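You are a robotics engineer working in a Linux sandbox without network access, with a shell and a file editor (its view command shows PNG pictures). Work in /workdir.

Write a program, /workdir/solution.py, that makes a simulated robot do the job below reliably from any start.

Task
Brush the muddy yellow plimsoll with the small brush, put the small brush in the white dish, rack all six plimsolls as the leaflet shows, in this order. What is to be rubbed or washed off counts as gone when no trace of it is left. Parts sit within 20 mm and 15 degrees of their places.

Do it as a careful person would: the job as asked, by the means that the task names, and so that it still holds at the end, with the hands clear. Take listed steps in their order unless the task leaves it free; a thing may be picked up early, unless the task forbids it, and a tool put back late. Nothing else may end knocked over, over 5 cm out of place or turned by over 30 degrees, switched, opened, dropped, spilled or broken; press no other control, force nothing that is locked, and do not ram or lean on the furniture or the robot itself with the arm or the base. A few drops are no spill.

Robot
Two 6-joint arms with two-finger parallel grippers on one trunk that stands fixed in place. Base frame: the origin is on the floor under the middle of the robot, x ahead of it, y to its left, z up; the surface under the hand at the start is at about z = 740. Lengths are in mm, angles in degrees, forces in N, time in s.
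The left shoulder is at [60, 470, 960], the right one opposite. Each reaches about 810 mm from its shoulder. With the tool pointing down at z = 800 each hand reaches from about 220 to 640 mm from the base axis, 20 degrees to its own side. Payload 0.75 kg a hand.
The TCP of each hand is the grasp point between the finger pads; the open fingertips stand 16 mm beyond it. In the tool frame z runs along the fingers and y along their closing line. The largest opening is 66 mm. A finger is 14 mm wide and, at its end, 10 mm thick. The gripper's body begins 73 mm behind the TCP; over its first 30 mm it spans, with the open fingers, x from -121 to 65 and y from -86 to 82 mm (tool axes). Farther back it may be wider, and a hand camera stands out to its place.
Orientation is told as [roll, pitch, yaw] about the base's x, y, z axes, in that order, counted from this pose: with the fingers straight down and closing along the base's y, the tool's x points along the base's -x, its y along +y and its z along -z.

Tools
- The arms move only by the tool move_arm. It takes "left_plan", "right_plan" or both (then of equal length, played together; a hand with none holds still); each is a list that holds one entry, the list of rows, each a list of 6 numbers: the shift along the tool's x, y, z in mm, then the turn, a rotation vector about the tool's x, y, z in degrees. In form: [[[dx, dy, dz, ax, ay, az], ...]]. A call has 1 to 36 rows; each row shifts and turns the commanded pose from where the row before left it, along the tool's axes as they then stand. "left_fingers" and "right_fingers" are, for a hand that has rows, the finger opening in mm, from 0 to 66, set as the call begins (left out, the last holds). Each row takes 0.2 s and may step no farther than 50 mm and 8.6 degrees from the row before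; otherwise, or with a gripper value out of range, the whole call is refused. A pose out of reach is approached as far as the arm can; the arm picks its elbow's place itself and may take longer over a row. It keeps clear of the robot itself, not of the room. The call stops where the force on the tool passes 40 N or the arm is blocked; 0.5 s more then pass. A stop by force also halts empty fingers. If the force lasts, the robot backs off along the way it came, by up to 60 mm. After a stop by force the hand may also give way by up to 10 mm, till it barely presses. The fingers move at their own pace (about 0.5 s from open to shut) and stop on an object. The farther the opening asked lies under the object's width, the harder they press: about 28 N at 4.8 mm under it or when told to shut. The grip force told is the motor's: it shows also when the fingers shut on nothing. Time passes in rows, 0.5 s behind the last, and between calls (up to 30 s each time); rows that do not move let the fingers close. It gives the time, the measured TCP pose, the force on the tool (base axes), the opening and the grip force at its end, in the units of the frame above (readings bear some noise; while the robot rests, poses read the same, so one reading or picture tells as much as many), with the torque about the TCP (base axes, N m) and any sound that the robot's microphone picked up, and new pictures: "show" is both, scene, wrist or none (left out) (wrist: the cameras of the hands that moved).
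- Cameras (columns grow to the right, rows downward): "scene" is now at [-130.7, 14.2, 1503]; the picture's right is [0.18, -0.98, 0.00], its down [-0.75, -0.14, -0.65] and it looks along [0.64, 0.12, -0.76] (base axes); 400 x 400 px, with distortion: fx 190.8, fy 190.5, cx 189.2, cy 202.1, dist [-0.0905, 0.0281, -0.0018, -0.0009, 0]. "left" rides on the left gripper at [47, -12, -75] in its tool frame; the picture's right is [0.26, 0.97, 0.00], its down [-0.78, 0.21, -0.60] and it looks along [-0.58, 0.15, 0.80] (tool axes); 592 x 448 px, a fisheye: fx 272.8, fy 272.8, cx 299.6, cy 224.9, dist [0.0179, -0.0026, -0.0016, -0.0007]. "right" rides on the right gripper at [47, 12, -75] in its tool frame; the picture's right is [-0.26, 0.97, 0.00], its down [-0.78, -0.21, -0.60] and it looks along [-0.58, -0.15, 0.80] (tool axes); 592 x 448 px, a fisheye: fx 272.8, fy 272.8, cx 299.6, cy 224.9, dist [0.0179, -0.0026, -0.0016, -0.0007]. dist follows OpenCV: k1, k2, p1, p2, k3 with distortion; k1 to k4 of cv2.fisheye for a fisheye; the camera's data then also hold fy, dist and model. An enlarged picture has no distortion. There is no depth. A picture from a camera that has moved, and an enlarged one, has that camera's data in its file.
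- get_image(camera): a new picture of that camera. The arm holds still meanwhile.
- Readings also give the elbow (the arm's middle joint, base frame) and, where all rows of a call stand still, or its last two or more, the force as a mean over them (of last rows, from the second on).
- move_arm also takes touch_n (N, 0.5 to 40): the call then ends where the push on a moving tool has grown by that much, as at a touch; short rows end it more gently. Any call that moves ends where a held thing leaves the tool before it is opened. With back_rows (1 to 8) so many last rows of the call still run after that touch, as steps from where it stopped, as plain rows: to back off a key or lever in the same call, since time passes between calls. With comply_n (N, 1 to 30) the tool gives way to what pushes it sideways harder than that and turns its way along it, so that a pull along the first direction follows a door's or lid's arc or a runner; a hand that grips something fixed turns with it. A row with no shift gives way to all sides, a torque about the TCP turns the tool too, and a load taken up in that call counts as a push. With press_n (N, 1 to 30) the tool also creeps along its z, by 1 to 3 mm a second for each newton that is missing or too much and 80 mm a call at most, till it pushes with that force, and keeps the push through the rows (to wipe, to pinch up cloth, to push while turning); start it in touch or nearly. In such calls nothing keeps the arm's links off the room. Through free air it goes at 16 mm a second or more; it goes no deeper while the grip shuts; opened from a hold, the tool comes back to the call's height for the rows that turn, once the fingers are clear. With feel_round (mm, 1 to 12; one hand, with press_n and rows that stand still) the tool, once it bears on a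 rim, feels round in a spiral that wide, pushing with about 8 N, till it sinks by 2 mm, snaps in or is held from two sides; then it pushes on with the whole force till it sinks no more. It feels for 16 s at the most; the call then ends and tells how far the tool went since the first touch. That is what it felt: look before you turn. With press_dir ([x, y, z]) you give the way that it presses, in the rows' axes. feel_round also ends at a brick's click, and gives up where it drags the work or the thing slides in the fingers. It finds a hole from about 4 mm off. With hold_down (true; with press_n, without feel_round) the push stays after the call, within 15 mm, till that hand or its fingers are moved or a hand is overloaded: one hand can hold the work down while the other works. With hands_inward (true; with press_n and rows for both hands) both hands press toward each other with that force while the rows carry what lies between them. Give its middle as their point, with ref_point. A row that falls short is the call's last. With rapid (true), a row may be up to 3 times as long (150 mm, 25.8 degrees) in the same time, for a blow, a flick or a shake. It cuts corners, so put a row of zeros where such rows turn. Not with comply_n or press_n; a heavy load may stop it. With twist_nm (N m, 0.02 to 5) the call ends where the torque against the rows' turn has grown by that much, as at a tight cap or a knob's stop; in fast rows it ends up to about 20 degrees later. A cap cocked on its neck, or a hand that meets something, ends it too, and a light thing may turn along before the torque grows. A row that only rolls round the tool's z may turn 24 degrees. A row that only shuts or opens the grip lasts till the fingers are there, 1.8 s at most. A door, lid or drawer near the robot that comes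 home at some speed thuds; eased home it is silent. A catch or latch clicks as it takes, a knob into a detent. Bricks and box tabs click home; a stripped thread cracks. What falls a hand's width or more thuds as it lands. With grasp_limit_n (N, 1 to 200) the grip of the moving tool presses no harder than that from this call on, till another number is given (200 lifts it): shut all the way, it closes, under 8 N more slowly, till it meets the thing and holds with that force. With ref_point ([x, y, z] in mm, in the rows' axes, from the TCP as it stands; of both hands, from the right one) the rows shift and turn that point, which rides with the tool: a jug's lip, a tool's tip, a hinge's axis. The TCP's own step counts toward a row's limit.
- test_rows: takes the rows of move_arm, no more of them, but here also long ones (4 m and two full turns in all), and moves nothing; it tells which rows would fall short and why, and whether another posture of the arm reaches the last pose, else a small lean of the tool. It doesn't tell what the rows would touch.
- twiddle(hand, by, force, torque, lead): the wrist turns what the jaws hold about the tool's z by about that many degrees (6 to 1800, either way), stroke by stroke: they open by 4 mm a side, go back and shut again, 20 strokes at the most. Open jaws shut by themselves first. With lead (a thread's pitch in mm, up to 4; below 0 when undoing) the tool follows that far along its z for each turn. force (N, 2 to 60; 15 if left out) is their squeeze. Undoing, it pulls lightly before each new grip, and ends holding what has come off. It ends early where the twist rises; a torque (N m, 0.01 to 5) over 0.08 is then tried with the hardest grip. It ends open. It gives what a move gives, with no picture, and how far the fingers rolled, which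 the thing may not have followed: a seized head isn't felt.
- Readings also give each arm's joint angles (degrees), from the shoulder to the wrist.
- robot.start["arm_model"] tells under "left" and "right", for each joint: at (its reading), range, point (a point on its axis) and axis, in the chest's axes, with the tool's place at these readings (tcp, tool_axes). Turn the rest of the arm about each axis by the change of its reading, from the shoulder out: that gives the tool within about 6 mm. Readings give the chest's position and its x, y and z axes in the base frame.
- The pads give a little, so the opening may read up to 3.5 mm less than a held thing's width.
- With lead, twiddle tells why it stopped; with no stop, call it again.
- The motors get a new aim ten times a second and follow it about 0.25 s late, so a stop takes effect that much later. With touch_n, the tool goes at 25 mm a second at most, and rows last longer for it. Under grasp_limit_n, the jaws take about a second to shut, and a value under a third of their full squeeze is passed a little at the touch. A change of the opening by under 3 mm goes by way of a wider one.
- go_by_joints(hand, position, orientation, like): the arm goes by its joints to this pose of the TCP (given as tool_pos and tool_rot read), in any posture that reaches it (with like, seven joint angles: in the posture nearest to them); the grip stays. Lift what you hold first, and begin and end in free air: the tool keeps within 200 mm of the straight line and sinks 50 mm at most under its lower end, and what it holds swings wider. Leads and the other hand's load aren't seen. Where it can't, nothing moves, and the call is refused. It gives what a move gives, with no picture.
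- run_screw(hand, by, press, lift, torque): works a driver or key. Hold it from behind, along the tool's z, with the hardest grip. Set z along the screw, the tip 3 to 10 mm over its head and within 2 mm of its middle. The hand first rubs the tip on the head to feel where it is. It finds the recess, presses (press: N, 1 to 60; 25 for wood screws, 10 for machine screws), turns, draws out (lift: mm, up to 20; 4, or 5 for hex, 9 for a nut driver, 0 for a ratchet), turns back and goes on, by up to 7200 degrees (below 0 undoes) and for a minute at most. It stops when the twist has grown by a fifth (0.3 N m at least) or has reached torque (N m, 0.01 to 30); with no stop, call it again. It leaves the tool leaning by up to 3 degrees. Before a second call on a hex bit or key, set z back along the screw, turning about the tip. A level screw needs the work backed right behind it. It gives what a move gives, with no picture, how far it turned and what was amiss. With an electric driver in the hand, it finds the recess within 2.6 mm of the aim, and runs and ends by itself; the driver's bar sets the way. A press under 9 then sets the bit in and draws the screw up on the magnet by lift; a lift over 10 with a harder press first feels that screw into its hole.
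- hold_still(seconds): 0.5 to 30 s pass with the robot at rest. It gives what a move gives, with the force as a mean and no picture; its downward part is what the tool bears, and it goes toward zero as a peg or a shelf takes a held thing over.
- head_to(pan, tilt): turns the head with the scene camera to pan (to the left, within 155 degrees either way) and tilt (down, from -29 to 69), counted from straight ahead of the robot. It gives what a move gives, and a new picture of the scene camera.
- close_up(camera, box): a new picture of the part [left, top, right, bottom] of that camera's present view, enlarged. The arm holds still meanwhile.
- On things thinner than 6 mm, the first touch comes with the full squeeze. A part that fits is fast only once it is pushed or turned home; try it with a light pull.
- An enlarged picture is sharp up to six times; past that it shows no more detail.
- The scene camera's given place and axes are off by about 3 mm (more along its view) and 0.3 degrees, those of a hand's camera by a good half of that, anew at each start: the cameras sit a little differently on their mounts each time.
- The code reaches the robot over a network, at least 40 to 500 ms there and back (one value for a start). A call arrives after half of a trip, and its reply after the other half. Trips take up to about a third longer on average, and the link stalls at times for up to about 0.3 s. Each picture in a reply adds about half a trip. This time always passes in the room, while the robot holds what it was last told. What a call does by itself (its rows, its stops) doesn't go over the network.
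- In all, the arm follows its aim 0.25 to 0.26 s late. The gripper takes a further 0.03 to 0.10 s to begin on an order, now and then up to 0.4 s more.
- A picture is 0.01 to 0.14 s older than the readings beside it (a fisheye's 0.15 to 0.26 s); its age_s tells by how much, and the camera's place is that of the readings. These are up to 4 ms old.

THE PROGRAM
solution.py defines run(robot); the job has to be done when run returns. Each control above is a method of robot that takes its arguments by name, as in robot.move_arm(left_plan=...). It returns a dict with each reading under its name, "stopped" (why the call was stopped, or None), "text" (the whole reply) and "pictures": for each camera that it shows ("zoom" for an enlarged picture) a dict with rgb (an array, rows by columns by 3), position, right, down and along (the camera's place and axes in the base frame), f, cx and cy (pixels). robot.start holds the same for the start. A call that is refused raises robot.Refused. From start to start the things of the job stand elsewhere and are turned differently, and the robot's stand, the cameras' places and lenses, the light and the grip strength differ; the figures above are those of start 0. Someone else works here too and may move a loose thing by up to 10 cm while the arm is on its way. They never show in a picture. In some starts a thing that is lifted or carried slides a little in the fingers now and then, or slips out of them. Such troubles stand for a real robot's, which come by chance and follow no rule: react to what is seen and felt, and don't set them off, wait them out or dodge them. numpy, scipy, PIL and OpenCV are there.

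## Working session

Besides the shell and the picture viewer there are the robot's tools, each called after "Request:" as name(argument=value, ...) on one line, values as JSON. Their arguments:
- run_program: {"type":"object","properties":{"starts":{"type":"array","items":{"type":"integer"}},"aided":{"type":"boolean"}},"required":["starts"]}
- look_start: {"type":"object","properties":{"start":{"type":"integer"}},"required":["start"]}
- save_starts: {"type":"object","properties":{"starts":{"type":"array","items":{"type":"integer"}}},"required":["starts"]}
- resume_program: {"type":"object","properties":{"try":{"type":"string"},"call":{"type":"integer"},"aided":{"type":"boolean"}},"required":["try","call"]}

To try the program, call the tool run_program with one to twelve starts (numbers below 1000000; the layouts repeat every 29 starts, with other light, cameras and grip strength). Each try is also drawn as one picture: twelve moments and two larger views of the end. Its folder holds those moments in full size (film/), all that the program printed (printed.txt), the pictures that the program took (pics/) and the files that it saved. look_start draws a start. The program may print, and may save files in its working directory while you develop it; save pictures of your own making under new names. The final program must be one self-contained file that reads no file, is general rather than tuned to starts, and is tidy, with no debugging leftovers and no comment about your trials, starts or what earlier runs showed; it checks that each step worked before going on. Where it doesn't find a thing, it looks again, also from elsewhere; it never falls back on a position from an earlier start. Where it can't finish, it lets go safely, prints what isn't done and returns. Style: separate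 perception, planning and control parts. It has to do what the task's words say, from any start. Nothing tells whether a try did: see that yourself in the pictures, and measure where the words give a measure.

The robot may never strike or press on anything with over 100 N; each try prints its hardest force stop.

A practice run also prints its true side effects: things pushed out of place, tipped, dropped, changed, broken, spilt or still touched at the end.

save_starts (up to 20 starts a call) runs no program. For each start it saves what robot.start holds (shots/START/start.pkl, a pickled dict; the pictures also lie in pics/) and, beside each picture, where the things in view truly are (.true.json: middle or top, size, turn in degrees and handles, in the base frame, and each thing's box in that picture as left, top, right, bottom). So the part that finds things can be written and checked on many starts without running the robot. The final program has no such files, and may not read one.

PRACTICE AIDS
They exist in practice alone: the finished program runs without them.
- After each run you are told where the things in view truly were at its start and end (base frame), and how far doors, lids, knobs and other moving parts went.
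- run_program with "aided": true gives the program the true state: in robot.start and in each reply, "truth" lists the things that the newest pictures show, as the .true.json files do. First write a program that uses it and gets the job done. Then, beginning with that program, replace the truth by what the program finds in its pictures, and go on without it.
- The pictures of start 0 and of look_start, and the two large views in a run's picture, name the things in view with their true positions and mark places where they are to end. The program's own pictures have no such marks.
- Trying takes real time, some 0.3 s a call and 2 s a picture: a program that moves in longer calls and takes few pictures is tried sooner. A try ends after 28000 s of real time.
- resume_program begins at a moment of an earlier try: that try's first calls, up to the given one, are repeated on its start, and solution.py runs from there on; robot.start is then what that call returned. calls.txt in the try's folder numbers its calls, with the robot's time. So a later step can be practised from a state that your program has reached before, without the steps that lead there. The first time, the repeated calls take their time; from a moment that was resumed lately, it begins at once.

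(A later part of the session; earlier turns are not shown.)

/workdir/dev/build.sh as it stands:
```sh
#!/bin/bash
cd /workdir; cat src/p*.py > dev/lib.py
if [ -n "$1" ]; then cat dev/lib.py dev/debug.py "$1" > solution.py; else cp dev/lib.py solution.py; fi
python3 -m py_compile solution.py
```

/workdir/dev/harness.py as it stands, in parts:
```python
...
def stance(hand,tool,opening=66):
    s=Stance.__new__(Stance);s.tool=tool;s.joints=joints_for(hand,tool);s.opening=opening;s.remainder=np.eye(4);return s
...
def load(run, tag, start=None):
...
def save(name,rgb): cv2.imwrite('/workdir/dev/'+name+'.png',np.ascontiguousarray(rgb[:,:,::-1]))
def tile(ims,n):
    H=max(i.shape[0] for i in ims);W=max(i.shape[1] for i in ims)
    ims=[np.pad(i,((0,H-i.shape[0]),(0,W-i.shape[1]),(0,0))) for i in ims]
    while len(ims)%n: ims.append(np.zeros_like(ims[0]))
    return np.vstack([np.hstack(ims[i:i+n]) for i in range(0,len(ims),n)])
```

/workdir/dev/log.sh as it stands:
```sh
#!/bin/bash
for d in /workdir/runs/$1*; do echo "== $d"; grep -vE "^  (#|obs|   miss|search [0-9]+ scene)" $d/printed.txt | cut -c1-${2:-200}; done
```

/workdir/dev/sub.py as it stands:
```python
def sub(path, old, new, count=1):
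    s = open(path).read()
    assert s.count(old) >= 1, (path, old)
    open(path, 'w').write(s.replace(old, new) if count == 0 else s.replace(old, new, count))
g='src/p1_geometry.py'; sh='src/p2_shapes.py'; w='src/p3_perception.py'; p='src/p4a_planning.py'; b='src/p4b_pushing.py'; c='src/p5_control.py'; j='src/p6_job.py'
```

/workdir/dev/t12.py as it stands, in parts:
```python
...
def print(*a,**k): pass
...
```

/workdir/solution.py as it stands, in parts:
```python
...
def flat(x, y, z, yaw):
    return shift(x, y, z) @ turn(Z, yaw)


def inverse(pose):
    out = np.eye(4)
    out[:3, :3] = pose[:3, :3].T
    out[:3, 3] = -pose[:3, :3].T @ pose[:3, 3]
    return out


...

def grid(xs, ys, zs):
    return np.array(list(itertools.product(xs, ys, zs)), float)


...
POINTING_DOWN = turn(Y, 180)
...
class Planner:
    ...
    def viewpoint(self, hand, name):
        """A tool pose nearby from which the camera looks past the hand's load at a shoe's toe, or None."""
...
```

View /workdir/dev/m.png

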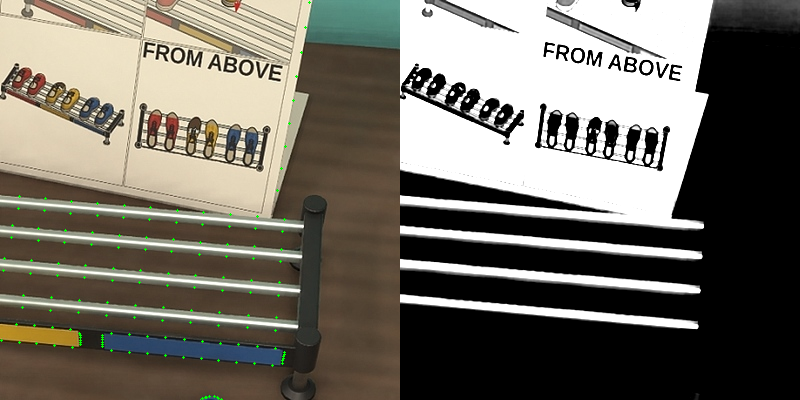

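Request:
run_program(starts=[29,35,36,39,42,45,46,47], aided=true)

```text
start 29: the program crashed; ended at 137 s after 47 calls; force stops 0; side effects: br brush is still touched; picture: runs/025_start29/film.png
truly, at the start (base frame, mm): small brush middle [523.0, -98.0, 756.0], turned 12.0 degrees; muddy yellow plimsoll middle [358.0, 151.0, 763.0], turned -169.0 degrees; dish top [439.0, -258.0, 744.0], turned -53.0 degrees; left red plimsoll middle [359.0, -121.0, 763.0], turned 8.0 degrees; right red plimsoll middle [359.0, 399.0, 763.0], turned -173.0 degrees; right yellow plimsoll middle [365.0, 254.0, 763.0], turned 171.0 degrees; left blue plimsoll middle [334.0, 25.0, 763.0], turned 171.0 degrees; right blue plimsoll middle [394.0, 552.0, 763.0], turned 3.0 degrees; white dish middle [439.0, -258.0, 748.0], turned -53.0 degrees
truly, at the end (base frame, mm): small brush middle [304.0, 139.0, 850.0], turned 100.0 degrees; muddy yellow plimsoll middle [358.0, 151.0, 763.0], turned -169.0 degrees; dish top [439.0, -258.0, 744.0], turned -53.0 degrees; left red plimsoll middle [359.0, -121.0, 763.0], turned 8.0 degrees; right red plimsoll middle [359.0, 399.0, 763.0], turned -173.0 degrees; right yellow plimsoll middle [365.0, 254.0, 763.0], turned 171.0 degrees; left blue plimsoll middle [334.0, 25.0, 763.0], turned 171.0 degrees; right blue plimsoll middle [394.0, 552.0, 763.0], turned 3.0 degrees; white dish middle [439.0, -258.0, 748.0], turned -53.0 degrees
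50/50
  #41 t122 right rows 8 pos [531.9, -133.2, 804.0] F [-1.0, -0.2, 3.9] w 52.9 g 0.1 
     miss [0.1 1.2 1.3] q [ 37.  40.  87. -12.  24.  20.] run [ 0.   3.6  0.8 -2.3 -3.6  2.6] lag [ 0.11 -0.34  0.01 -0.02 -0.41  0.18]
  #42 t123 right rows 1 pos [531.8, -133.2, 803.8] F [0.1, -0.2, 3.2] w 52.9 g 0.0 
  obs 19 right leaflet:3/19 dish:13/13 lrp:0/17 brush:56/56
  #43 t126 right rows 8 pos [534.9, -134.9, 765.8] F [-5.4, -4.0, 3.4] w 52.9 g 0.0 
     miss [ 2.7 -0.9  1.7] q [ 37.  44.  86. -14.  19.  22.] run [-0.2  4.8 -0.2 -2.1 -4.4  2.5] lag [-0.09 -0.33 -0.62 -0.59 -0.28  0.74]
  #44 t128 right rows 4 pos [535.1, -134.9, 765.7] F [-5.6, -3.9, 4.0] w 35.4 g 33.2 
  #45 t131 right rows 11 pos [534.2, -134.6, 834.1] F [0.8, 0.3, -6.9] w 35.4 g 33.1 
     miss [-0.8  0.1 -1.7] q [37. 36. 86. -9. 28. 16.] run [ 0.  -8.1 -0.7  4.1  8.4 -4.5] lag [ 0.01 -2.19 -0.92 -0.42  0.19  0.42]
  #46 t132 right rows 1 pos [534.6, -134.4, 834.8] F [0.1, 1.1, -6.4] w 35.4 g 32.6 
  obs 20 right rack:17/17 leaflet:4/16 brush:31/31 grip [ 0.5 -0.8 -0.5  1.2  0.4  0.4]
  #47 t137 right rows 17 pos [299.8, 142.7, 864.8] F [-5.9, -14.6, 0.2] w 34.9 g 32.7 
     miss [-0.9 -1.2 -0.8] q [ 66.  48.  58.  12.  42. -45.] run [ 29.4  15.5 -28.2  21.7  14.5 -62. ] lag [ 0.13 -0.3  -1.2   0.09  0.11 -0.03]
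Traceback (most recent call last):
  File "solution.py", line 2238, in run
    _run(Spy(robot))
    ~~~~^^^^^^^^^^^^
  File "solution.py", line 2128, in run
    if not job.persist(step):
           ~~~~~~~~~~~^^^^^^
  File "solution.py", line 1990, in persist
    step()
    ~~~~^^
  File "solution.py", line 2081, in brush_shoe
    brushing.mud = self.lookout.mud(leg.hand, self.muddy)
                   ~~~~~~~~~~~~~~~~^^^^^^^^^^^^^^^^^^^^^^
  File "solution.py", line 1815, in mud
    expected, viewpoint = world.pose(name), self.planner.viewpoint(hand, name)
                                            ~~~~~~~~~~~~~~~~~~~~~~^^^^^^^^^^^^
  File "solution.py", line 1243, in viewpoint
    for yaw, x, y, height in grid((0, 40, -40), np.arange(-120, 121, 20), np.arange(-120, 121, 20), (105, 135)):
                             ~~~~^^^^^^^^^^^^^^^^^^^^^^^^^^^^^^^^^^^^^^^^^^^^^^^^^^^^^^^^^^^^^^^^^^^^^^^^^^^^^^
TypeError: grid() takes 3 positional arguments but 4 were given

start 35: the program crashed; ended at 177 s after 72 calls; force stops 0; side effects: br brush is still touched; picture: runs/025_start35/film.png
truly, at the start (base frame, mm): small brush middle [540.0, -41.0, 756.0], turned -10.0 degrees; muddy yellow plimsoll middle [313.0, 158.0, 763.0], turned 174.0 degrees; dish top [453.0, -207.0, 744.0], turned -84.0 degrees; left red plimsoll middle [299.0, -55.0, 763.0], turned 2.0 degrees; right red plimsoll middle [309.0, 436.0, 763.0], turned 164.0 degrees; right yellow plimsoll middle [312.0, 323.0, 763.0], turned -165.0 degrees; left blue plimsoll middle [287.0, 47.0, 763.0], turned 172.0 degrees; right blue plimsoll middle [359.0, 606.0, 763.0], turned 27.0 degrees; white dish middle [453.0, -207.0, 748.0], turned -84.0 degrees; plimsoll leaflet middle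 [745.0, 291.0, 873.0], turned -92.0 degrees
truly, at the end (base frame, mm): small brush middle [302.0, 119.0, 858.0], turned 13.0 degrees; muddy yellow plimsoll middle [304.0, 173.0, 763.0], turned -90.0 degrees; dish top [453.0, -207.0, 744.0], turned -84.0 degrees; left red plimsoll middle [299.0, -55.0, 763.0], turned 2.0 degrees; right red plimsoll middle [309.0, 436.0, 763.0], turned 164.0 degrees; right yellow plimsoll middle [312.0, 323.0, 763.0], turned -165.0 degrees; left blue plimsoll middle [287.0, 47.0, 763.0], turned 172.0 degrees; right blue plimsoll middle [359.0, 606.0, 763.0], turned 27.0 degrees; white dish middle [453.0, -207.0, 748.0], turned -84.0 degrees
0.08 -0.37 -0.12 -0.25 -0.29 -0.15]
  #66 t163 right rows 1 pos [527.4, -102.1, 801.5] F [1.5, 0.5, 2.9] w 52.5 g 0.1 
  obs 34 right dish:43/47 brush:60/60
  #67 t166 right rows 7 pos [526.3, -102.3, 760.4] F [-5.3, -3.2, 4.2] w 52.5 g 0.1 
     miss [-3.1  2.  -2.6] q [ 43.  55.  61. -18.  52.  60.] run [-0.3  3.9 -0.  -1.  -4.   1.2] lag [-0.11 -0.63 -0.09 -0.52 -0.4   0.38]
  #68 t168 right rows 6 pos [527.6, -102.6, 760.6] F [5.6, 5.2, -4.4] w 52.5 g 0.1 
     miss [-1.8  1.7 -2.4] q [ 43.  55.  61. -19.  52.  61.] run [-0.3 -0.3  0.1 -0.4 -0.2  0.4] lag [-0.13 -2.32 -0.14 -0.12 -0.13  0.16]
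  #69 t169 right rows 4 pos [527.9, -102.6, 761.1] F [5.6, 5.9, -0.5] w 35.5 g 22.5 
  #70 t172 right rows 10 pos [526.3, -103.6, 827.1] F [1.5, 1.4, -6.5] w 35.5 g 22.2 
     miss [-1.6 -1.1 -4.1] q [ 43.  49.  60. -17.  60.  57.] run [-0.  -6.6 -1.5  1.7  7.6 -3.1] lag [-0.1  -2.39 -0.77  0.02  0.01 -0.06]
  #71 t173 right rows 1 pos [526.4, -103.4, 827.5] F [2.3, 2.5, -5.6] w 35.5 g 22.1 
  obs 35 right dish:44/44 brush:31/31 grip [ 1.7  1.8 -1.  -2.1 -0.2  0.3]
  #72 t177 right rows 15 pos [298.0, 118.0, 862.4] F [-3.0, -6.9, 1.4] w 35.5 g 22.1 
     miss [-1.1  0.4 -0.5] q [ 72.  49.  55. -14.  54.  65.] run [ 28.5   3.   -5.5   2.6 -10.6   9.3] lag [-0.   -0.48 -0.97 -0.01  0.03 -0.1 ]
Traceback (most recent call last):
  File "solution.py", line 2238, in run
    _run(Spy(robot))
    ~~~~^^^^^^^^^^^^
  File "solution.py", line 2128, in run
    if not job.persist(step):
           ~~~~~~~~~~~^^^^^^
  File "solution.py", line 1990, in persist
    step()
    ~~~~^^
  File "solution.py", line 2081, in brush_shoe
    brushing.mud = self.lookout.mud(leg.hand, self.muddy)
                   ~~~~~~~~~~~~~~~~^^^^^^^^^^^^^^^^^^^^^^
  File "solution.py", line 1815, in mud
    expected, viewpoint = world.pose(name), self.planner.viewpoint(hand, name)
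                                            ~~~~~~~~~~~~~~~~~~~~~~^^^^^^^^^^^^
  File "solution.py", line 1243, in viewpoint
    for yaw, x, y, height in grid((0, 40, -40), np.arange(-120, 121, 20), np.arange(-120, 121, 20), (105, 135)):
                             ~~~~^^^^^^^^^^^^^^^^^^^^^^^^^^^^^^^^^^^^^^^^^^^^^^^^^^^^^^^^^^^^^^^^^^^^^^^^^^^^^^
TypeError: grid() takes 3 positional arguments but 4 were given

start 36: the program crashed; ended at 229 s after 79 calls; force stops 0; side effects: br brush is still touched; picture: runs/025_start36/film.png
truly, at the start (base frame, mm): small brush middle [513.0, -110.0, 756.0], turned -10.0 degrees; muddy yellow plimsoll middle [382.0, 115.0, 763.0], turned 158.0 degrees; dish top [466.0, -221.0, 744.0], turned -79.0 degrees; left red plimsoll middle [353.0, -109.0, 763.0], turned 4.0 degrees; right red plimsoll middle [337.0, 392.0, 763.0], turned 179.0 degrees; right yellow plimsoll middle [348.0, 269.0, 763.0], turned -168.0 degrees; left blue plimsoll middle [337.0, -1.0, 763.0], turned -171.0 degrees; right blue plimsoll middle [415.0, 522.0, 763.0], turned 14.0 degrees; white dish middle [466.0, -221.0, 748.0], turned -79.0 degrees
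truly, at the end (base frame, mm): small brush middle [295.0, 89.0, 856.0], turned 89.0 degrees; muddy yellow plimsoll middle [351.0, 79.0, 763.0], turned -180.0 degrees; dish top [466.0, -221.0, 744.0], turned -79.0 degrees; left red plimsoll middle [353.0, -109.0, 763.0], turned 4.0 degrees; right red plimsoll middle [337.0, 392.0, 763.0], turned 179.0 degrees; right yellow plimsoll middle [348.0, 269.0, 763.0], turned -168.0 degrees; left blue plimsoll middle [337.0, -1.0, 763.0], turned -171.0 degrees; right blue plimsoll middle [415.0, 522.0, 763.0], turned 14.0 degrees; white dish middle [466.0, -221.0, 748.0], turned -79.0 degrees; plimsoll leaflet middle [726.0, 105.0, 873.0], turned -85.0 degrees
.1 
  obs 27 right dish:21/21 brush:60/60
  #73 t214 right rows 7 pos [584.0, -126.2, 803.7] F [-0.5, 0.8, 2.9] w 52.5 g 0.1 
     miss [0.2 0.9 2. ] q [ 37.  57.  50. -14.  58.  39.] run [-0.   1.7  2.7 -0.4 -4.5  1.1] lag [-0.01 -0.46 -0.14 -0.22 -0.19  0.07]
  #74 t215 right rows 1 pos [583.9, -126.2, 803.4] F [0.3, -0.2, 3.1] w 52.5 g 0.2 
  obs 28 right dish:21/21 brush:60/60
  #75 t218 right rows 7 pos [583.9, -126.5, 765.3] F [1.6, 1.5, 2.7] w 52.5 g 0.0 
     miss [-0.   0.6  1.7] q [ 37.  60.  50. -14.  54.  40.] run [-0.1  3.9 -0.1 -0.6 -3.6  0.9] lag [-0.06 -0.21 -0.51 -0.09  0.1  -0.13]
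  #76 t220 right rows 4 pos [583.6, -126.7, 763.6] F [1.8, 1.1, 4.3] w 35.0 g 33.0 
  #77 t222 right rows 11 pos [580.0, -129.4, 827.0] F [4.2, 2.3, -5.4] w 35.0 g 32.6 
     miss [-3.9 -2.5 -6.6] q [ 37.  54.  49. -13.  62.  38.] run [-0.  -6.  -2.   1.2  7.8 -2.2] lag [-0.04 -2.28 -1.25  0.11  0.26 -0.23]
  #78 t223 right rows 1 pos [580.2, -129.5, 827.6] F [2.8, 2.3, -6.8] w 35.0 g 33.2 
  obs 29 right dish:23/23 brush:28/28 grip [ 0.9  0.  -0.5  0.3  0.3  0.9]
  #79 t228 right rows 18 pos [294.3, 70.5, 863.9] F [6.1, 13.2, -2.6] w 35.0 g 32.8 
     miss [ 0.6 -1.4 -0.2] q [ 67.  39.  72.  -3.  47. -24.] run [ 30.6 -15.5  26.6   9.7 -21.5 -62.2] lag [ 0.15 -2.18 -0.06  0.17 -0.47 -0.08]
Traceback (most recent call last):
  File "solution.py", line 2238, in run
    _run(Spy(robot))
    ~~~~^^^^^^^^^^^^
  File "solution.py", line 2128, in run
    if not job.persist(step):
           ~~~~~~~~~~~^^^^^^
  File "solution.py", line 1990, in persist
    step()
    ~~~~^^
  File "solution.py", line 2081, in brush_shoe
    brushing.mud = self.lookout.mud(leg.hand, self.muddy)
                   ~~~~~~~~~~~~~~~~^^^^^^^^^^^^^^^^^^^^^^
  File "solution.py", line 1815, in mud
    expected, viewpoint = world.pose(name), self.planner.viewpoint(hand, name)
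                                            ~~~~~~~~~~~~~~~~~~~~~~^^^^^^^^^^^^
  File "solution.py", line 1243, in viewpoint
    for yaw, x, y, height in grid((0, 40, -40), np.arange(-120, 121, 20), np.arange(-120, 121, 20), (105, 135)):
                             ~~~~^^^^^^^^^^^^^^^^^^^^^^^^^^^^^^^^^^^^^^^^^^^^^^^^^^^^^^^^^^^^^^^^^^^^^^^^^^^^^^
TypeError: grid() takes 3 positional arguments but 4 were given

start 39: the program crashed; ended at 146 s after 48 calls; force stops 0; side effects: br brush is still touched; picture: runs/025_start39/film.png
truly, at the start (base frame, mm): small brush middle [613.0, -133.0, 756.0], turned -24.0 degrees; muddy yellow plimsoll middle [369.0, 136.0, 763.0], turned -170.0 degrees; dish top [453.0, -239.0, 744.0], turned -62.0 degrees; left red plimsoll middle [328.0, -97.0, 763.0], turned 10.0 degrees; right red plimsoll middle [374.0, 386.0, 763.0], turned -157.0 degrees; right yellow plimsoll middle [352.0, 258.0, 763.0], turned -168.0 degrees; left blue plimsoll middle [338.0, 2.0, 763.0], turned 168.0 degrees; right blue plimsoll middle [453.0, 551.0, 763.0], turned -27.0 degrees; white dish middle [453.0, -239.0, 748.0], turned -62.0 degrees
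truly, at the end (base frame, mm): small brush middle [316.0, 126.0, 855.0], turned 100.0 degrees; muddy yellow plimsoll middle [369.0, 136.0, 763.0], turned -170.0 degrees; dish top [453.0, -239.0, 744.0], turned -62.0 degrees; left red plimsoll middle [328.0, -97.0, 763.0], turned 10.0 degrees; right red plimsoll middle [374.0, 386.0, 763.0], turned -157.0 degrees; right yellow plimsoll middle [352.0, 258.0, 763.0], turned -168.0 degrees; left blue plimsoll middle [338.0, 2.0, 763.0], turned 168.0 degrees; right blue plimsoll middle [453.0, 551.0, 763.0], turned -27.0 degrees; white dish middle [453.0, -239.0, 748.0], turned -62.0 degrees; plimsoll leaflet middle [757.0, 169.0, 873.0], turned -74.0 degrees
] lag [ 0.07 -0.44 -0.19 -0.13 -0.03 -0.12]
  #42 t129 right rows 6 pos [613.2, -184.4, 795.8] F [3.8, 2.5, -5.7] w 53.1 g 0.0 
     miss [-2.7 -0.9 -4.3] q [ 32.  50.  67. -22.  39.  42.] run [-0.  -0.3  0.   0.1 -0.2 -0.3] lag [-0.09 -2.34 -0.34  0.14 -0.35 -0.27]
  #43 t130 right rows 1 pos [613.3, -184.3, 796.3] F [4.4, 3.3, -5.6] w 53.1 g 0.0 
  obs 19 right lrp:0/46 lbp:0/36 brush:60/60
  #44 t134 right rows 9 pos [617.5, -182.8, 761.6] F [-9.5, -5.4, 3.3] w 53.1 g 0.0 
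     miss [ 0.4  0.9 -0.1] q [ 31.  54.  66. -23.  36.  44.] run [-0.2  4.2 -0.8 -1.5 -3.9  2.2] lag [-0.17 -0.5  -0.84 -0.3  -0.29  0.21]
  #45 t136 right rows 4 pos [618.5, -182.5, 761.9] F [-4.7, -2.8, 2.9] w 35.1 g 32.6 
  #46 t139 right rows 11 pos [619.6, -182.0, 831.3] F [3.5, 2.5, -6.4] w 35.1 g 33.1 
     miss [ 0.8  0.3 -0.5] q [ 31.  48.  64. -19.  43.  39.] run [-0.  -7.1 -0.9  3.5  7.2 -4.6] lag [-0.06 -2.41 -0.65 -0.18 -0.   -0.  ]
  #47 t140 right rows 1 pos [619.6, -182.1, 832.0] F [3.5, 1.6, -5.2] w 35.1 g 33.0 
  obs 20 right lrp:0/49 brush:30/30 grip [0. 0. 0. 0. 0. 0.]
  #48 t145 right rows 19 pos [314.9, 127.2, 861.3] F [-3.5, -8.8, 1.1] w 35.1 g 33.3 
     miss [1.3 0.6 0.2] q [ 64.  47.  60.  13.  43. -46.] run [ 32.8   2.4  -4.4  32.7  -4.3 -85. ] lag [ 0.07 -0.53 -0.79  0.21  0.04 -0.13]
Traceback (most recent call last):
  File "solution.py", line 2238, in run
    _run(Spy(robot))
    ~~~~^^^^^^^^^^^^
  File "solution.py", line 2128, in run
    if not job.persist(step):
           ~~~~~~~~~~~^^^^^^
  File "solution.py", line 1990, in persist
    step()
    ~~~~^^
  File "solution.py", line 2081, in brush_shoe
    brushing.mud = self.lookout.mud(leg.hand, self.muddy)
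                   ~~~~~~~~~~~~~~~~^^^^^^^^^^^^^^^^^^^^^^
  File "solution.py", line 1815, in mud
    expected, viewpoint = world.pose(name), self.planner.viewpoint(hand, name)
                                            ~~~~~~~~~~~~~~~~~~~~~~^^^^^^^^^^^^
  File "solution.py", line 1243, in viewpoint
    for yaw, x, y, height in grid((0, 40, -40), np.arange(-120, 121, 20), np.arange(-120, 121, 20), (105, 135)):
                             ~~~~^^^^^^^^^^^^^^^^^^^^^^^^^^^^^^^^^^^^^^^^^^^^^^^^^^^^^^^^^^^^^^^^^^^^^^^^^^^^^^
TypeError: grid() takes 3 positional arguments but 4 were given

start 42: the program crashed; ended at 126 s after 48 calls; force stops 0; side effects: br brush is still touched; picture: runs/025_start42/film.png
truly, at the start (base frame, mm): small brush middle [518.0, -106.0, 756.0], turned -15.0 degrees; muddy yellow plimsoll middle [380.0, 138.0, 763.0], turned -169.0 degrees; dish top [405.0, -246.0, 744.0], turned -114.0 degrees; left red plimsoll middle [353.0, -99.0, 763.0], turned -6.0 degrees; right red plimsoll middle [361.0, 397.0, 763.0], turned 173.0 degrees; right yellow plimsoll middle [358.0, 262.0, 763.0], turned -160.0 degrees; left blue plimsoll middle [376.0, 38.0, 763.0], turned -172.0 degrees; right blue plimsoll middle [477.0, 564.0, 763.0], turned 3.0 degrees; white dish middle [405.0, -246.0, 748.0], turned -114.0 degrees
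truly, at the end (base frame, mm): small brush middle [323.0, 138.0, 857.0], turned 101.0 degrees; muddy yellow plimsoll middle [380.0, 138.0, 763.0], turned -169.0 degrees; dish top [405.0, -246.0, 744.0], turned -114.0 degrees; left red plimsoll middle [353.0, -99.0, 763.0], turned -6.0 degrees; right red plimsoll middle [361.0, 397.0, 763.0], turned 173.0 degrees; right yellow plimsoll middle [358.0, 262.0, 763.0], turned -160.0 degrees; left blue plimsoll middle [376.0, 38.0, 763.0], turned -172.0 degrees; right blue plimsoll middle [477.0, 564.0, 763.0], turned 3.0 degrees; white dish middle [405.0, -246.0, 748.0], turned -114.0 degrees; plimsoll leaflet middle [756.0, 138.0, 873.0], turned -72.0 degrees
h:60/60
  #42 t112 right rows 8 pos [479.2, -139.7, 800.9] F [-2.8, -2.8, 3.4] w 53.1 g 0.0 
     miss [-1.1  0.5 -0.7] q [ 47.  38.  91. -39.  38.  79.] run [-0.2  3.8  0.4 -2.8 -3.4  3.7] lag [-0.08 -0.23 -0.61  0.04  0.2  -0.21]
  #43 t113 right rows 1 pos [479.2, -139.7, 800.8] F [-1.9, -2.5, 3.4] w 53.1 g 0.1 
  obs 19 right dish:33/37 lrp:0/16 brush:60/60
  #44 t115 right rows 7 pos [481.4, -138.8, 764.5] F [-3.6, -3.5, 2.2] w 53.1 g 0.0 
     miss [0.8 1.6 1.4] q [ 46.  43.  90. -42.  35.  83.] run [-0.2  4.8 -0.4 -3.5 -3.4  4.4] lag [-0.02 -0.31 -0.55 -0.48 -0.3   0.44]
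  #45 t117 right rows 4 pos [481.9, -138.6, 764.5] F [-2.5, -3.2, 2.5] w 35.1 g 26.7 
  #46 t120 right rows 11 pos [482.7, -138.1, 834.5] F [2.0, 1.6, -6.5] w 35.1 g 27.0 
     miss [ 0.7 -0.1 -0.2] q [ 46.  35.  89. -35.  42.  75.] run [ 0.  -8.2 -0.8  6.8  6.9 -8.7] lag [ 0.06 -2.   -0.71 -0.12 -0.15 -0.27]
  #47 t121 right rows 1 pos [482.8, -138.0, 834.8] F [1.6, 2.0, -5.7] w 35.1 g 26.6 
  obs 20 right rack:11/16 dish:38/38 brush:27/27 grip [ 1.4  0.8 -1.6 -0.8  0.1 -0.1]
  #48 t126 right rows 22 pos [324.0, 123.5, 867.3] F [-6.1, -10.5, 0.2] w 35.1 g 26.5 
     miss [ 1.1 -1.6  0.8] q [ 63.  47.  59.  16.  44. -51.] run [  16.4   19.6  -29.7   50.8   -7.9 -125.4] lag [ 0.18 -0.16 -1.35  0.35 -0.12 -0.06]
Traceback (most recent call last):
  File "solution.py", line 2238, in run
    _run(Spy(robot))
    ~~~~^^^^^^^^^^^^
  File "solution.py", line 2128, in run
    if not job.persist(step):
           ~~~~~~~~~~~^^^^^^
  File "solution.py", line 1990, in persist
    step()
    ~~~~^^
  File "solution.py", line 2081, in brush_shoe
    brushing.mud = self.lookout.mud(leg.hand, self.muddy)
                   ~~~~~~~~~~~~~~~~^^^^^^^^^^^^^^^^^^^^^^
  File "solution.py", line 1815, in mud
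    expected, viewpoint = world.pose(name), self.planner.viewpoint(hand, name)
                                            ~~~~~~~~~~~~~~~~~~~~~~^^^^^^^^^^^^
  File "solution.py", line 1243, in viewpoint
    for yaw, x, y, height in grid((0, 40, -40), np.arange(-120, 121, 20), np.arange(-120, 121, 20), (105, 135)):
                             ~~~~^^^^^^^^^^^^^^^^^^^^^^^^^^^^^^^^^^^^^^^^^^^^^^^^^^^^^^^^^^^^^^^^^^^^^^^^^^^^^^
TypeError: grid() takes 3 positional arguments but 4 were given

start 45: the program crashed; ended at 213 s after 69 calls; force stops 0; side effects: br brush is still touched; br brush does not stay where it was left; picture: runs/025_start45/film.png
truly, at the start (base frame, mm): small brush middle [563.0, -96.0, 756.0], turned 10.0 degrees; muddy yellow plimsoll middle [376.0, 164.0, 763.0], turned 179.0 degrees; dish top [544.0, -246.0, 744.0], turned -125.0 degrees; left red plimsoll middle [339.0, -105.0, 763.0], turned -3.0 degrees; right red plimsoll middle [378.0, 424.0, 763.0], turned 180.0 degrees; right yellow plimsoll middle [338.0, 268.0, 763.0], turned -151.0 degrees; left blue plimsoll middle [333.0, 36.0, 763.0], turned 156.0 degrees; right blue plimsoll middle [452.0, 575.0, 763.0], turned 21.0 degrees; white dish middle [544.0, -246.0, 748.0], turned -125.0 degrees
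truly, at the end (base frame, mm): small brush middle [334.0, 104.0, 855.0], turned 135.0 degrees; muddy yellow plimsoll middle [376.0, 146.0, 763.0], turned -136.0 degrees; left red plimsoll middle [339.0, -105.0, 763.0], turned -3.0 degrees; right red plimsoll middle [378.0, 424.0, 763.0], turned 180.0 degrees; right yellow plimsoll middle [338.0, 268.0, 763.0], turned -151.0 degrees; left blue plimsoll middle [333.0, 36.0, 763.0], turned 156.0 degrees; right blue plimsoll middle [452.0, 575.0, 763.0], turned 21.0 degrees; white dish middle [544.0, -246.0, 748.0], turned -125.0 degrees; plimsoll leaflet middle [765.0, 70.0, 873.0], turned -88.0 degrees
    miss [-0.9  1.5 -1.5] q [  33.   52.   60.   -7.   47. -156.] run [-0.1  2.2  0.9 -0.3 -3.4 -0. ] lag [-0.03 -0.36 -0.22 -0.11 -0.28 -0.13]
  #63 t193 right rows 1 pos [590.9, -140.8, 798.8] F [-0.1, 0.2, 3.2] w 52.9 g 0.2 
  obs 25 right rack:11/11 dish:18/22 lrp:0/17 brush:60/60
  #64 t196 right rows 7 pos [590.7, -142.2, 761.0] F [-6.4, -3.9, 6.8] w 52.9 g 0.3 
     miss [-1.3  0.2 -1.3] q [  33.   56.   60.   -8.   43. -155.] run [-0.1  3.7 -0.  -0.6 -4.   0.9] lag [-0.07 -0.19 -0.68 -0.11  0.02  0.04]
  #65 t198 right rows 4 pos [593.2, -144.3, 761.2] F [3.0, 0.4, 5.7] w 35.3 g 32.6 
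  #66 t201 right rows 11 pos [591.4, -144.9, 826.1] F [4.4, 3.4, -5.9] w 35.3 g 32.9 
     miss [-1.7 -0.9 -5.2] q [  33.   50.   59.   -7.   50. -156.] run [ 0.  -6.6 -1.3  1.   7.8 -1.5] lag [ 0.12 -2.4  -0.95  0.32  0.14 -0.35]
  #67 t202 right rows 1 pos [591.6, -144.7, 826.6] F [4.4, 2.6, -5.7] w 35.3 g 31.9 
  obs 26 right rack:23/24 lrp:10/27 brush:34/34 grip [-1.1  1.4 -0.7 -2.3 -1.3  0.3]
  #68 t211 right rows 36 pos [344.3, 102.0, 905.1] F [-9.3, -14.7, -0.9] w 35.3 g 32.5 
  #69 t213 right rows 6 pos [333.3, 108.5, 859.8] F [0.9, 1.0, 2.8] w 35.3 g 32.7 
     miss [-1.5 -0.  -1.7] q [59. 53. 48. 21. 60. 98.] run [-0.   8.1  5.5 27.4 -6.9 -2.6] lag [ 0.02 -0.22 -0.66  0.17  0.09  0.04]
Traceback (most recent call last):
  File "solution.py", line 2238, in run
    _run(Spy(robot))
    ~~~~^^^^^^^^^^^^
  File "solution.py", line 2128, in run
    if not job.persist(step):
           ~~~~~~~~~~~^^^^^^
  File "solution.py", line 1990, in persist
    step()
    ~~~~^^
  File "solution.py", line 2081, in brush_shoe
    brushing.mud = self.lookout.mud(leg.hand, self.muddy)
                   ~~~~~~~~~~~~~~~~^^^^^^^^^^^^^^^^^^^^^^
  File "solution.py", line 1815, in mud
    expected, viewpoint = world.pose(name), self.planner.viewpoint(hand, name)
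                                            ~~~~~~~~~~~~~~~~~~~~~~^^^^^^^^^^^^
  File "solution.py", line 1243, in viewpoint
    for yaw, x, y, height in grid((0, 40, -40), np.arange(-120, 121, 20), np.arange(-120, 121, 20), (105, 135)):
                             ~~~~^^^^^^^^^^^^^^^^^^^^^^^^^^^^^^^^^^^^^^^^^^^^^^^^^^^^^^^^^^^^^^^^^^^^^^^^^^^^^^
TypeError: grid() takes 3 positional arguments but 4 were given

start 46: the program crashed; ended at 132 s after 51 calls; force stops 0; side effects: br brush is still touched; picture: runs/025_start46/film.png
truly, at the start (base frame, mm): small brush middle [597.0, -100.0, 756.0], turned 13.0 degrees; muddy yellow plimsoll middle [379.0, 151.0, 763.0], turned -173.0 degrees; dish top [573.0, -258.0, 744.0], turned -72.0 degrees; left red plimsoll middle [346.0, -134.0, 763.0], turned 7.0 degrees; right red plimsoll middle [327.0, 408.0, 763.0], turned -178.0 degrees; right yellow plimsoll middle [335.0, 267.0, 763.0], turned -160.0 degrees; left blue plimsoll middle [354.0, -8.0, 763.0], turned -164.0 degrees; right blue plimsoll middle [388.0, 495.0, 763.0], turned 2.0 degrees; plimsoll leaflet middle [811.0, 221.0, 873.0], turned -89.0 degrees
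truly, at the end (base frame, mm): small brush middle [326.0, 144.0, 850.0], turned 97.0 degrees; muddy yellow plimsoll middle [379.0, 151.0, 763.0], turned -173.0 degrees; dish top [573.0, -258.0, 744.0], turned -72.0 degrees; left red plimsoll middle [346.0, -134.0, 763.0], turned 7.0 degrees; right red plimsoll middle [327.0, 408.0, 763.0], turned -178.0 degrees; right yellow plimsoll middle [335.0, 267.0, 763.0], turned -160.0 degrees; left blue plimsoll middle [354.0, -8.0, 763.0], turned -164.0 degrees; right blue plimsoll middle [388.0, 495.0, 763.0], turned 2.0 degrees
0.17 -0.25]
  #45 t118 right rows 1 pos [601.5, -117.2, 802.4] F [-2.9, -1.4, 2.9] w 53.0 g 0.0 
  obs 20 right leaflet:0/23 dish:16/22 lrp:0/36 brush:54/55
  #46 t120 right rows 7 pos [601.0, -120.0, 759.5] F [-10.5, -6.3, 3.9] w 53.0 g 0.1 
     miss [-1.9 -2.2 -3.3] q [32. 56. 62.  3. 32. -8.] run [-0.2  4.5 -0.9  0.5 -3.4 -0.7] lag [-0.05 -0.45 -0.78  0.05 -0.27  0.06]
  #47 t122 right rows 5 pos [602.0, -119.0, 760.4] F [-11.7, -6.7, 2.6] w 53.0 g 0.1 
     miss [-0.9 -1.2 -2.4] q [32. 56. 62.  3. 32. -9.] run [ 0.1 -0.1 -0.3 -0.1 -0.3  0.2] lag [ 0.04 -0.64 -0.59 -0.2  -0.47  0.35]
  #48 t123 right rows 4 pos [604.2, -118.7, 761.7] F [-3.6, -1.9, 2.5] w 35.1 g 24.3 
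  #49 t126 right rows 11 pos [603.1, -119.0, 829.4] F [6.3, 3.7, -4.1] w 35.1 g 23.9 
     miss [-1.7 -0.1 -2.3] q [32. 50. 61.  2. 39. -7.] run [ 0.  -7.  -0.9 -0.8  7.6  1.1] lag [ 0.03 -2.32 -0.78 -0.08 -0.05 -0.06]
  #50 t127 right rows 1 pos [603.2, -118.9, 829.8] F [6.1, 2.9, -5.1] w 35.1 g 24.2 
  obs 21 right leaflet:0/17 dish:24/24 brush:24/28 grip [-0.1  0.7  1.9 -0.6 -1.5 -0.4]
  #51 t132 right rows 17 pos [321.6, 148.3, 854.1] F [-4.5, -10.0, 1.6] w 35.1 g 24.3 
     miss [-0.2 -0.6 -3.2] q [ 65.  52.  52.   8.  44. -39.] run [ 33.    5.5  -9.2   6.4  -1.1 -32.9] lag [ 0.13 -0.78 -0.55  0.42 -0.34 -0.56]
Traceback (most recent call last):
  File "solution.py", line 2238, in run
    _run(Spy(robot))
    ~~~~^^^^^^^^^^^^
  File "solution.py", line 2128, in run
    if not job.persist(step):
           ~~~~~~~~~~~^^^^^^
  File "solution.py", line 1990, in persist
    step()
    ~~~~^^
  File "solution.py", line 2081, in brush_shoe
    brushing.mud = self.lookout.mud(leg.hand, self.muddy)
                   ~~~~~~~~~~~~~~~~^^^^^^^^^^^^^^^^^^^^^^
  File "solution.py", line 1815, in mud
    expected, viewpoint = world.pose(name), self.planner.viewpoint(hand, name)
                                            ~~~~~~~~~~~~~~~~~~~~~~^^^^^^^^^^^^
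  File "solution.py", line 1243, in viewpoint
    for yaw, x, y, height in grid((0, 40, -40), np.arange(-120, 121, 20), np.arange(-120, 121, 20), (105, 135)):
                             ~~~~^^^^^^^^^^^^^^^^^^^^^^^^^^^^^^^^^^^^^^^^^^^^^^^^^^^^^^^^^^^^^^^^^^^^^^^^^^^^^^
TypeError: grid() takes 3 positional arguments but 4 were given

start 47: the program crashed; ended at 178 s after 66 calls; force stops 0; side effects: br brush is still touched; picture: runs/025_start47/film.png
truly, at the start (base frame, mm): small brush middle [489.0, -101.0, 756.0], turned -17.0 degrees; muddy yellow plimsoll middle [383.0, 143.0, 763.0], turned 151.0 degrees; dish top [578.0, -228.0, 744.0], turned -108.0 degrees; left red plimsoll middle [334.0, -98.0, 763.0], turned 23.0 degrees; right red plimsoll middle [340.0, 363.0, 763.0], turned -171.0 degrees; right yellow plimsoll middle [354.0, 269.0, 763.0], turned -170.0 degrees; left blue plimsoll middle [356.0, 9.0, 763.0], turned 179.0 degrees; right blue plimsoll middle [369.0, 472.0, 763.0], turned 12.0 degrees; white dish middle [578.0, -228.0, 748.0], turned -108.0 degrees
truly, at the end (base frame, mm): small brush middle [295.0, 109.0, 859.0], turned -90.0 degrees; muddy yellow plimsoll middle [352.0, 106.0, 763.0], turned -180.0 degrees; dish top [578.0, -228.0, 744.0], turned -108.0 degrees; left red plimsoll middle [334.0, -98.0, 763.0], turned 23.0 degrees; right red plimsoll middle [340.0, 363.0, 763.0], turned -171.0 degrees; right yellow plimsoll middle [354.0, 269.0, 763.0], turned -170.0 degrees; left blue plimsoll middle [356.0, 9.0, 763.0], turned 179.0 degrees; right blue plimsoll middle [369.0, 472.0, 763.0], turned 12.0 degrees
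 -0.25 -0.68  0.26 -0.02  0.04]
  #60 t165 right rows 5 pos [464.9, -135.7, 795.5] F [-8.0, -4.5, 0.7] w 52.8 g 0.0 
     miss [-2.7  1.8 -2.3] q [32. 48. 68. 21. 69. 76.] run [-0.2 -0.1 -0.4  0.1 -0.1 -0. ] lag [-0.01 -0.37 -1.25  0.04  0.22  0.22]
  #61 t166 right rows 1 pos [465.0, -135.6, 795.6] F [-7.6, -5.4, 2.1] w 52.8 g 0.0 
  obs 24 right dish:48/53 lrp:24/28 brush:60/60
  #62 t169 right rows 7 pos [466.5, -134.9, 760.1] F [-4.8, -3.4, 3.3] w 52.8 g 0.1 
     miss [-1.   2.6  0.6] q [32. 52. 67. 21. 66. 74.] run [-0.3  3.9 -0.1  0.5 -3.7 -1.6] lag [ 0.01 -0.26 -0.94  0.01 -0.12  0.09]
  #63 t170 right rows 4 pos [466.6, -134.8, 760.0] F [-7.1, -4.6, 3.6] w 35.0 g 27.6 
  #64 t173 right rows 11 pos [465.4, -134.9, 825.6] F [1.3, 1.3, -6.1] w 35.0 g 27.0 
     miss [-1.6 -0.6 -4.2] q [32. 46. 66. 20. 73. 77.] run [ 0.  -6.7 -1.5 -1.1  7.6  3.2] lag [-0.01 -2.   -1.52 -0.16  0.58  0.34]
  #65 t174 right rows 1 pos [465.6, -134.8, 826.0] F [2.1, 1.0, -5.3] w 35.0 g 26.7 
  obs 25 right dish:26/26 lrp:51/59 brush:33/33 grip [-0.6  0.1 -0.6 -0.1  0.8  0.4]
  #66 t178 right rows 15 pos [296.8, 108.1, 859.4] F [1.3, 1.9, 0.9] w 35.0 g 27.0 
     miss [-0.8  3.4  2. ] q [ 69.  47.  59.  -3.  52. 158.] run [ 36.    3.5  -6.7 -23.4 -25.8  80.9] lag [-0.05 -0.57 -0.58 -0.1  -0.02  0.12]
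Traceback (most recent call last):
  File "solution.py", line 2238, in run
    _run(Spy(robot))
    ~~~~^^^^^^^^^^^^
  File "solution.py", line 2128, in run
    if not job.persist(step):
           ~~~~~~~~~~~^^^^^^
  File "solution.py", line 1990, in persist
    step()
    ~~~~^^
  File "solution.py", line 2081, in brush_shoe
    brushing.mud = self.lookout.mud(leg.hand, self.muddy)
                   ~~~~~~~~~~~~~~~~^^^^^^^^^^^^^^^^^^^^^^
  File "solution.py", line 1815, in mud
    expected, viewpoint = world.pose(name), self.planner.viewpoint(hand, name)
                                            ~~~~~~~~~~~~~~~~~~~~~~^^^^^^^^^^^^
  File "solution.py", line 1243, in viewpoint
    for yaw, x, y, height in grid((0, 40, -40), np.arange(-120, 121, 20), np.arange(-120, 121, 20), (105, 135)):
                             ~~~~^^^^^^^^^^^^^^^^^^^^^^^^^^^^^^^^^^^^^^^^^^^^^^^^^^^^^^^^^^^^^^^^^^^^^^^^^^^^^^
TypeError: grid() takes 3 positional arguments but 4 were given
```

```bash
cd /workdir; export OMP_NUM_THREADS=1; cat > /tmp/e.py <<'E'
exec(open('dev/sub.py').read())
sub(g,'''def grid(xs, ys, zs):
    return np.array(list(itertools.product(xs, ys, zs)), float)''','''def grid(*axes):
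    return np.array(list(itertools.product(*axes)), float)''')
E
python3 /tmp/e.py; ./dev/build.sh dev/e0.py; python3 -m pyflakes solution.py 2>&1 | head -3; ./dev/log.sh 025 170 | grep -vE "STOCK|^ +File|^ +[~^]|Traceback|TypeError|^    |MUD"; cat > dev/t30.py <<'E'
exec(open('/workdir/dev/harness.py').read())
w,v=load(25,20,29)
w0,v0=load(25,19,29)
w.mounts={'right':inverse(v.stances['right'].tool)@v.pose}
pl=Planner(w)
s=stance('right',flat(300,140,864,100)@POINTING_DOWN,35);w.stances['right']=s
t0=time.time();print(pl.viewpoint('right','left yellow plimsoll'),time.time()-t0)
E
python3 dev/t30.py
```

```text
python3.13: No module named pyflakes
== /workdir/runs/025_start29
PUSH right open 57 [ 511.3 -111.2  770.4] -> [ 511.5 -156.2  770.4] axis [-0.   0.3 -1. ] from (523,-101,0 y12 t0) expect (526,-142,0 y21 t0) [3s]
  search 13 right brush (531,-139,0 y27 t0) [0.6s]
PUSHED to (531,-139,0 y27 t0)
STOP None [2s]
LEG brush from (531,-139,0 y27 t0) right cost 2.5 final True to (307,138,29 y101 t11) grasp x 0 axis [ 0.5  0.  -0.9] [0s]
== /workdir/runs/025_start35
PUSH right open 0 [466.9 -28.5 776. ] -> [526.6 -87.5 776. ] axis [-0.   0.3 -1. ] from (535,-38,0 y170 t0) expect (579,-51,0 y-149 t0) [1s]
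NEAR obs18 brush least 0.62 False (537,-38,-0 y170 t0) [0.6s]
  search 14 right brush none [0.5s]
trouble: not where it was: the brush
STOP (300,175,0 y-90 t0) [10s]
LEG lyp from (309,160,0 y174 t0) left cost 0.4 final True to (300,175,0 y-90 t0) grasp x -25 axis [ 0.  0. -1.] [0s]
PLACED lyp [-1.4 -0.9  1.  -0.1 -0.2  0.1]
LEG brush from (526,-102,-0 y-8 t0) right cost 2.2 final True to (299,124,30 y14 t11) grasp x 0 axis [ 0.3  0.  -0.9] [0s]
== /workdir/runs/025_start36
PUSH right open 0 [ 443.6 -106.1  774. ] -> [ 494.6 -157.   774. ] axis [ 0. -0. -1.] from (512,-114,0 y-10 t0) expect (555,-131,0 y22 t0) [5s]
  search 14 right brush (532,-117,-0 y-4 t0) [0.7s]
PUSHED to (532,-117,-0 y-4 t0)
PUSH right open 20 [ 460.  -101.2  765.6] -> [ 537.7 -133.2  765.6] axis [-0.   0.3 -1. ] from (532,-117,0 y-4 t0) expect (592,-118,0 y34 t0) [2s]
  search 15 right brush (598,-129,-0 y2 t0) [0.6s]
PUSHED to (598,-129,-0 y2 t0)
STOP (350,75,0 y-180 t0) [2s]
LEG lyp from (381,111,0 y158 t0) left cost 0.2 final True to (350,75,0 y-180 t0) grasp x -25 axis [-0.  0. -1.] [0s]
PLACED lyp [-0.2 -0.2  0.8  0.2  0.  -0.1]
LEG brush from (598,-129,-0 y2 t0) right cost 1.5 final True to (298,87,30 y90 t11) grasp x -15 axis [ 0.3  0.  -0.9] [0s]
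== /workdir/runs/025_start39
PUSH right open 57 [570.  -92.  776.9] -> [ 570.  -161.   776.9] axis [-0.   0.5 -0.9] from (610,-132,0 y-24 t0) expect (615,-192,0 y-9 t0) [4s]
  search 12 right brush (612,-182,-0 y-176 t0) [0.6s]
PUSHED to (612,-182,-0 y-176 t0)
STOP None [2s]
LEG brush from (612,-182,-0 y-176 t0) right cost 1.9 final True to (317,128,29 y-81 t11) grasp x 0 axis [-0.5  0.  -0.9] [0s]
== /workdir/runs/025_start42
PUSH right open 57 [ 542.8 -108.4  770.4] -> [ 502.5 -148.7  770.4] axis [ 0.   0.3 -1. ] from (511,-98,0 y-15 t0) expect (475,-134,0 y-15 t0) [4s]
  search 13 right brush (491,-136,-0 y-6 t0) [0.6s]
PUSHED to (491,-136,-0 y-6 t0)
STOP None [3s]
LEG brush from (491,-136,-0 y-6 t0) right cost 2.6 final True to (320,147,29 y101 t11) grasp x -15 axis [ 0.5  0.  -0.9] [0s]
== /workdir/runs/025_start45
PUSH right open 57 [ 527.8 -106.   770.4] -> [ 579.1 -156.6  770.4] axis [-0.   0.3 -1. ] from (562,-94,0 y-170 t0) expect (610,-135,0 y-155 t0) [4s]
  search 11 right brush (591,-142,0 y-164 t0) [0.6s]
PUSHED to (591,-142,0 y-164 t0)
STOP (375,150,0 y-135 t0) [6s]
LEG lyp from (374,166,0 y179 t0) left cost 0.9 final True to (375,150,0 y-135 t0) grasp x -25 axis [-0.2  0.  -1. ] [0s]
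NEAR obs22 lyp least 0.86 False (375,149,30 y-136 t1) [0.7s]
PLACED lyp [ 2.9  1.4  0.8  0.2 -0.2 -0.3]
LEG brush from (591,-142,0 y-165 t0) right cost 2.0 final True to (337,111,30 y-45 t11) grasp x 0 axis [-0.3  0.  -0.9] [0s]
== /workdir/runs/025_start46
  search 14 right brush (593,-103,-0 y-167 t0) [0.6s]
PUSH right open 57 [ 557.3 -113.4  770.4] -> [ 557.4 -158.4  770.4] axis [-0.   0.3 -1. ] from (593,-103,0 y-167 t0) expect (596,-132,0 y-143 t0) [4s]
NEAR obs17 brush least 0.78 False (592,-103,-0 y-167 t0) [0.6s]
NEAR obs18 brush least 0.77 False (592,-102,-0 y-167 t0) [0.6s]
  search 15 right brush (599,-124,-0 y-142 t0) [0.5s]
PUSHED to (599,-124,-0 y-142 t0)
STOP None [2s]
LEG brush from (599,-124,-0 y-142 t0) right cost 3.0 final True to (324,142,29 y-83 t11) grasp x 0 axis [-0.5  0.  -0.9] [0s]
== /workdir/runs/025_start47
PUSH right open 0 [525.9 -91.1 775. ] -> [ 505.1 -140.9  775. ] axis [ 0.   0.3 -1. ] from (488,-109,0 y-17 t0) expect (469,-139,0 y-48 t0) [5s]
  search 12 right brush (465,-141,-0 y128 t0) [0.6s]
PUSHED to (465,-141,-0 y128 t0)
STOP (350,100,0 y-180 t0) [3s]
LEG lyp from (383,136,0 y151 t0) left cost 0.4 final True to (350,100,0 y-180 t0) grasp x -25 axis [-0.2  0.  -1. ] [0s]
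PLACED lyp [-1.3  1.3  0.5  0.2 -0.1 -0.1]
LEG brush from (465,-141,-0 y128 t0) right cost 0.6 final True to (299,99,30 y90 t11) grasp x 0 axis [ 0.3  0.  -0.9] [0s]Traceback (most recent call last):
  File "/workdir/dev/t30.py", line 7, in <module>
    t0=time.time();print(pl.viewpoint('right','left yellow plimsoll'),time.time()-t0)
                         ~~~~~~~~~~~~^^^^^^^^^^^^^^^^^^^^^^^^^^^^^^^^
  File "<string>", line 1237, in viewpoint
  File "<string>", line 660, in tool
  File "<string>", line 651, in tool_for
TypeError: unsupported operand type(s) for +: 'NoneType' and 'float'
```

```bash
cd /workdir; export OMP_NUM_THREADS=1; cat > dev/t31.py <<'E'
exec(open('/workdir/dev/harness.py').read())
ims=[]
for r,s,t in [(24,31,'obs228'),(24,31,'obs269'),(24,31,'obs248'),(23,12,'obs138'),(23,12,'obs143'),(23,12,'obs145')]:
    w,v=load(r,t,s); ims.append(v.rgb)
save('m',tile(ims,3))
E
python3 dev/t31.py; python3 - <<'E'
import json,glob
f=sorted(glob.glob('/workdir/shots/*/pics/*scene*.true.json'))[0]
d=json.load(open(f)); print(json.dumps(d)[:900])
E
```

```text
{"time_s": 0.0, "things": [{"name": "small brush", "centre": [523.0, -98.0, 756.0], "size": [105.0, 36.0, 32.0], "yaw": 12.0, "tilt": 0, "foot_top_z": [740.0, 772.0], "box": [231, 197, 241, 215]}, {"name": "muddy yellow plimsoll", "centre": [358.0, 151.0, 763.0], "size": [152.0, 54.0, 47.0], "yaw": -169.0, "tilt": 0, "foot_top_z": [740.0, 787.0], "box": [174, 210, 186, 241]}, {"name": "dish", "top": [439.0, -258.0, 744.0], "size": [73.0, 138.0], "yaw": -53.0}, {"name": "left red plimsoll", "centre": [359.0, -121.0, 763.0], "size": [152.0, 54.0, 47.0], "yaw": 8.0, "tilt": 0, "foot_top_z": [740.0, 787.0], "box": [231, 220, 245, 251]}, {"name": "right red plimsoll", "centre": [359.0, 399.0, 763.0], "size": [152.0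, 54.0, 47.0], "yaw": -173.0, "tilt": 0, "foot_top_z": [740.0, 787.0], "box": [124, 202, 139, 231]}, {"name": "right yellow plimsoll", "centre": [365.0, 254.0, 763.0], "size": [152.
```

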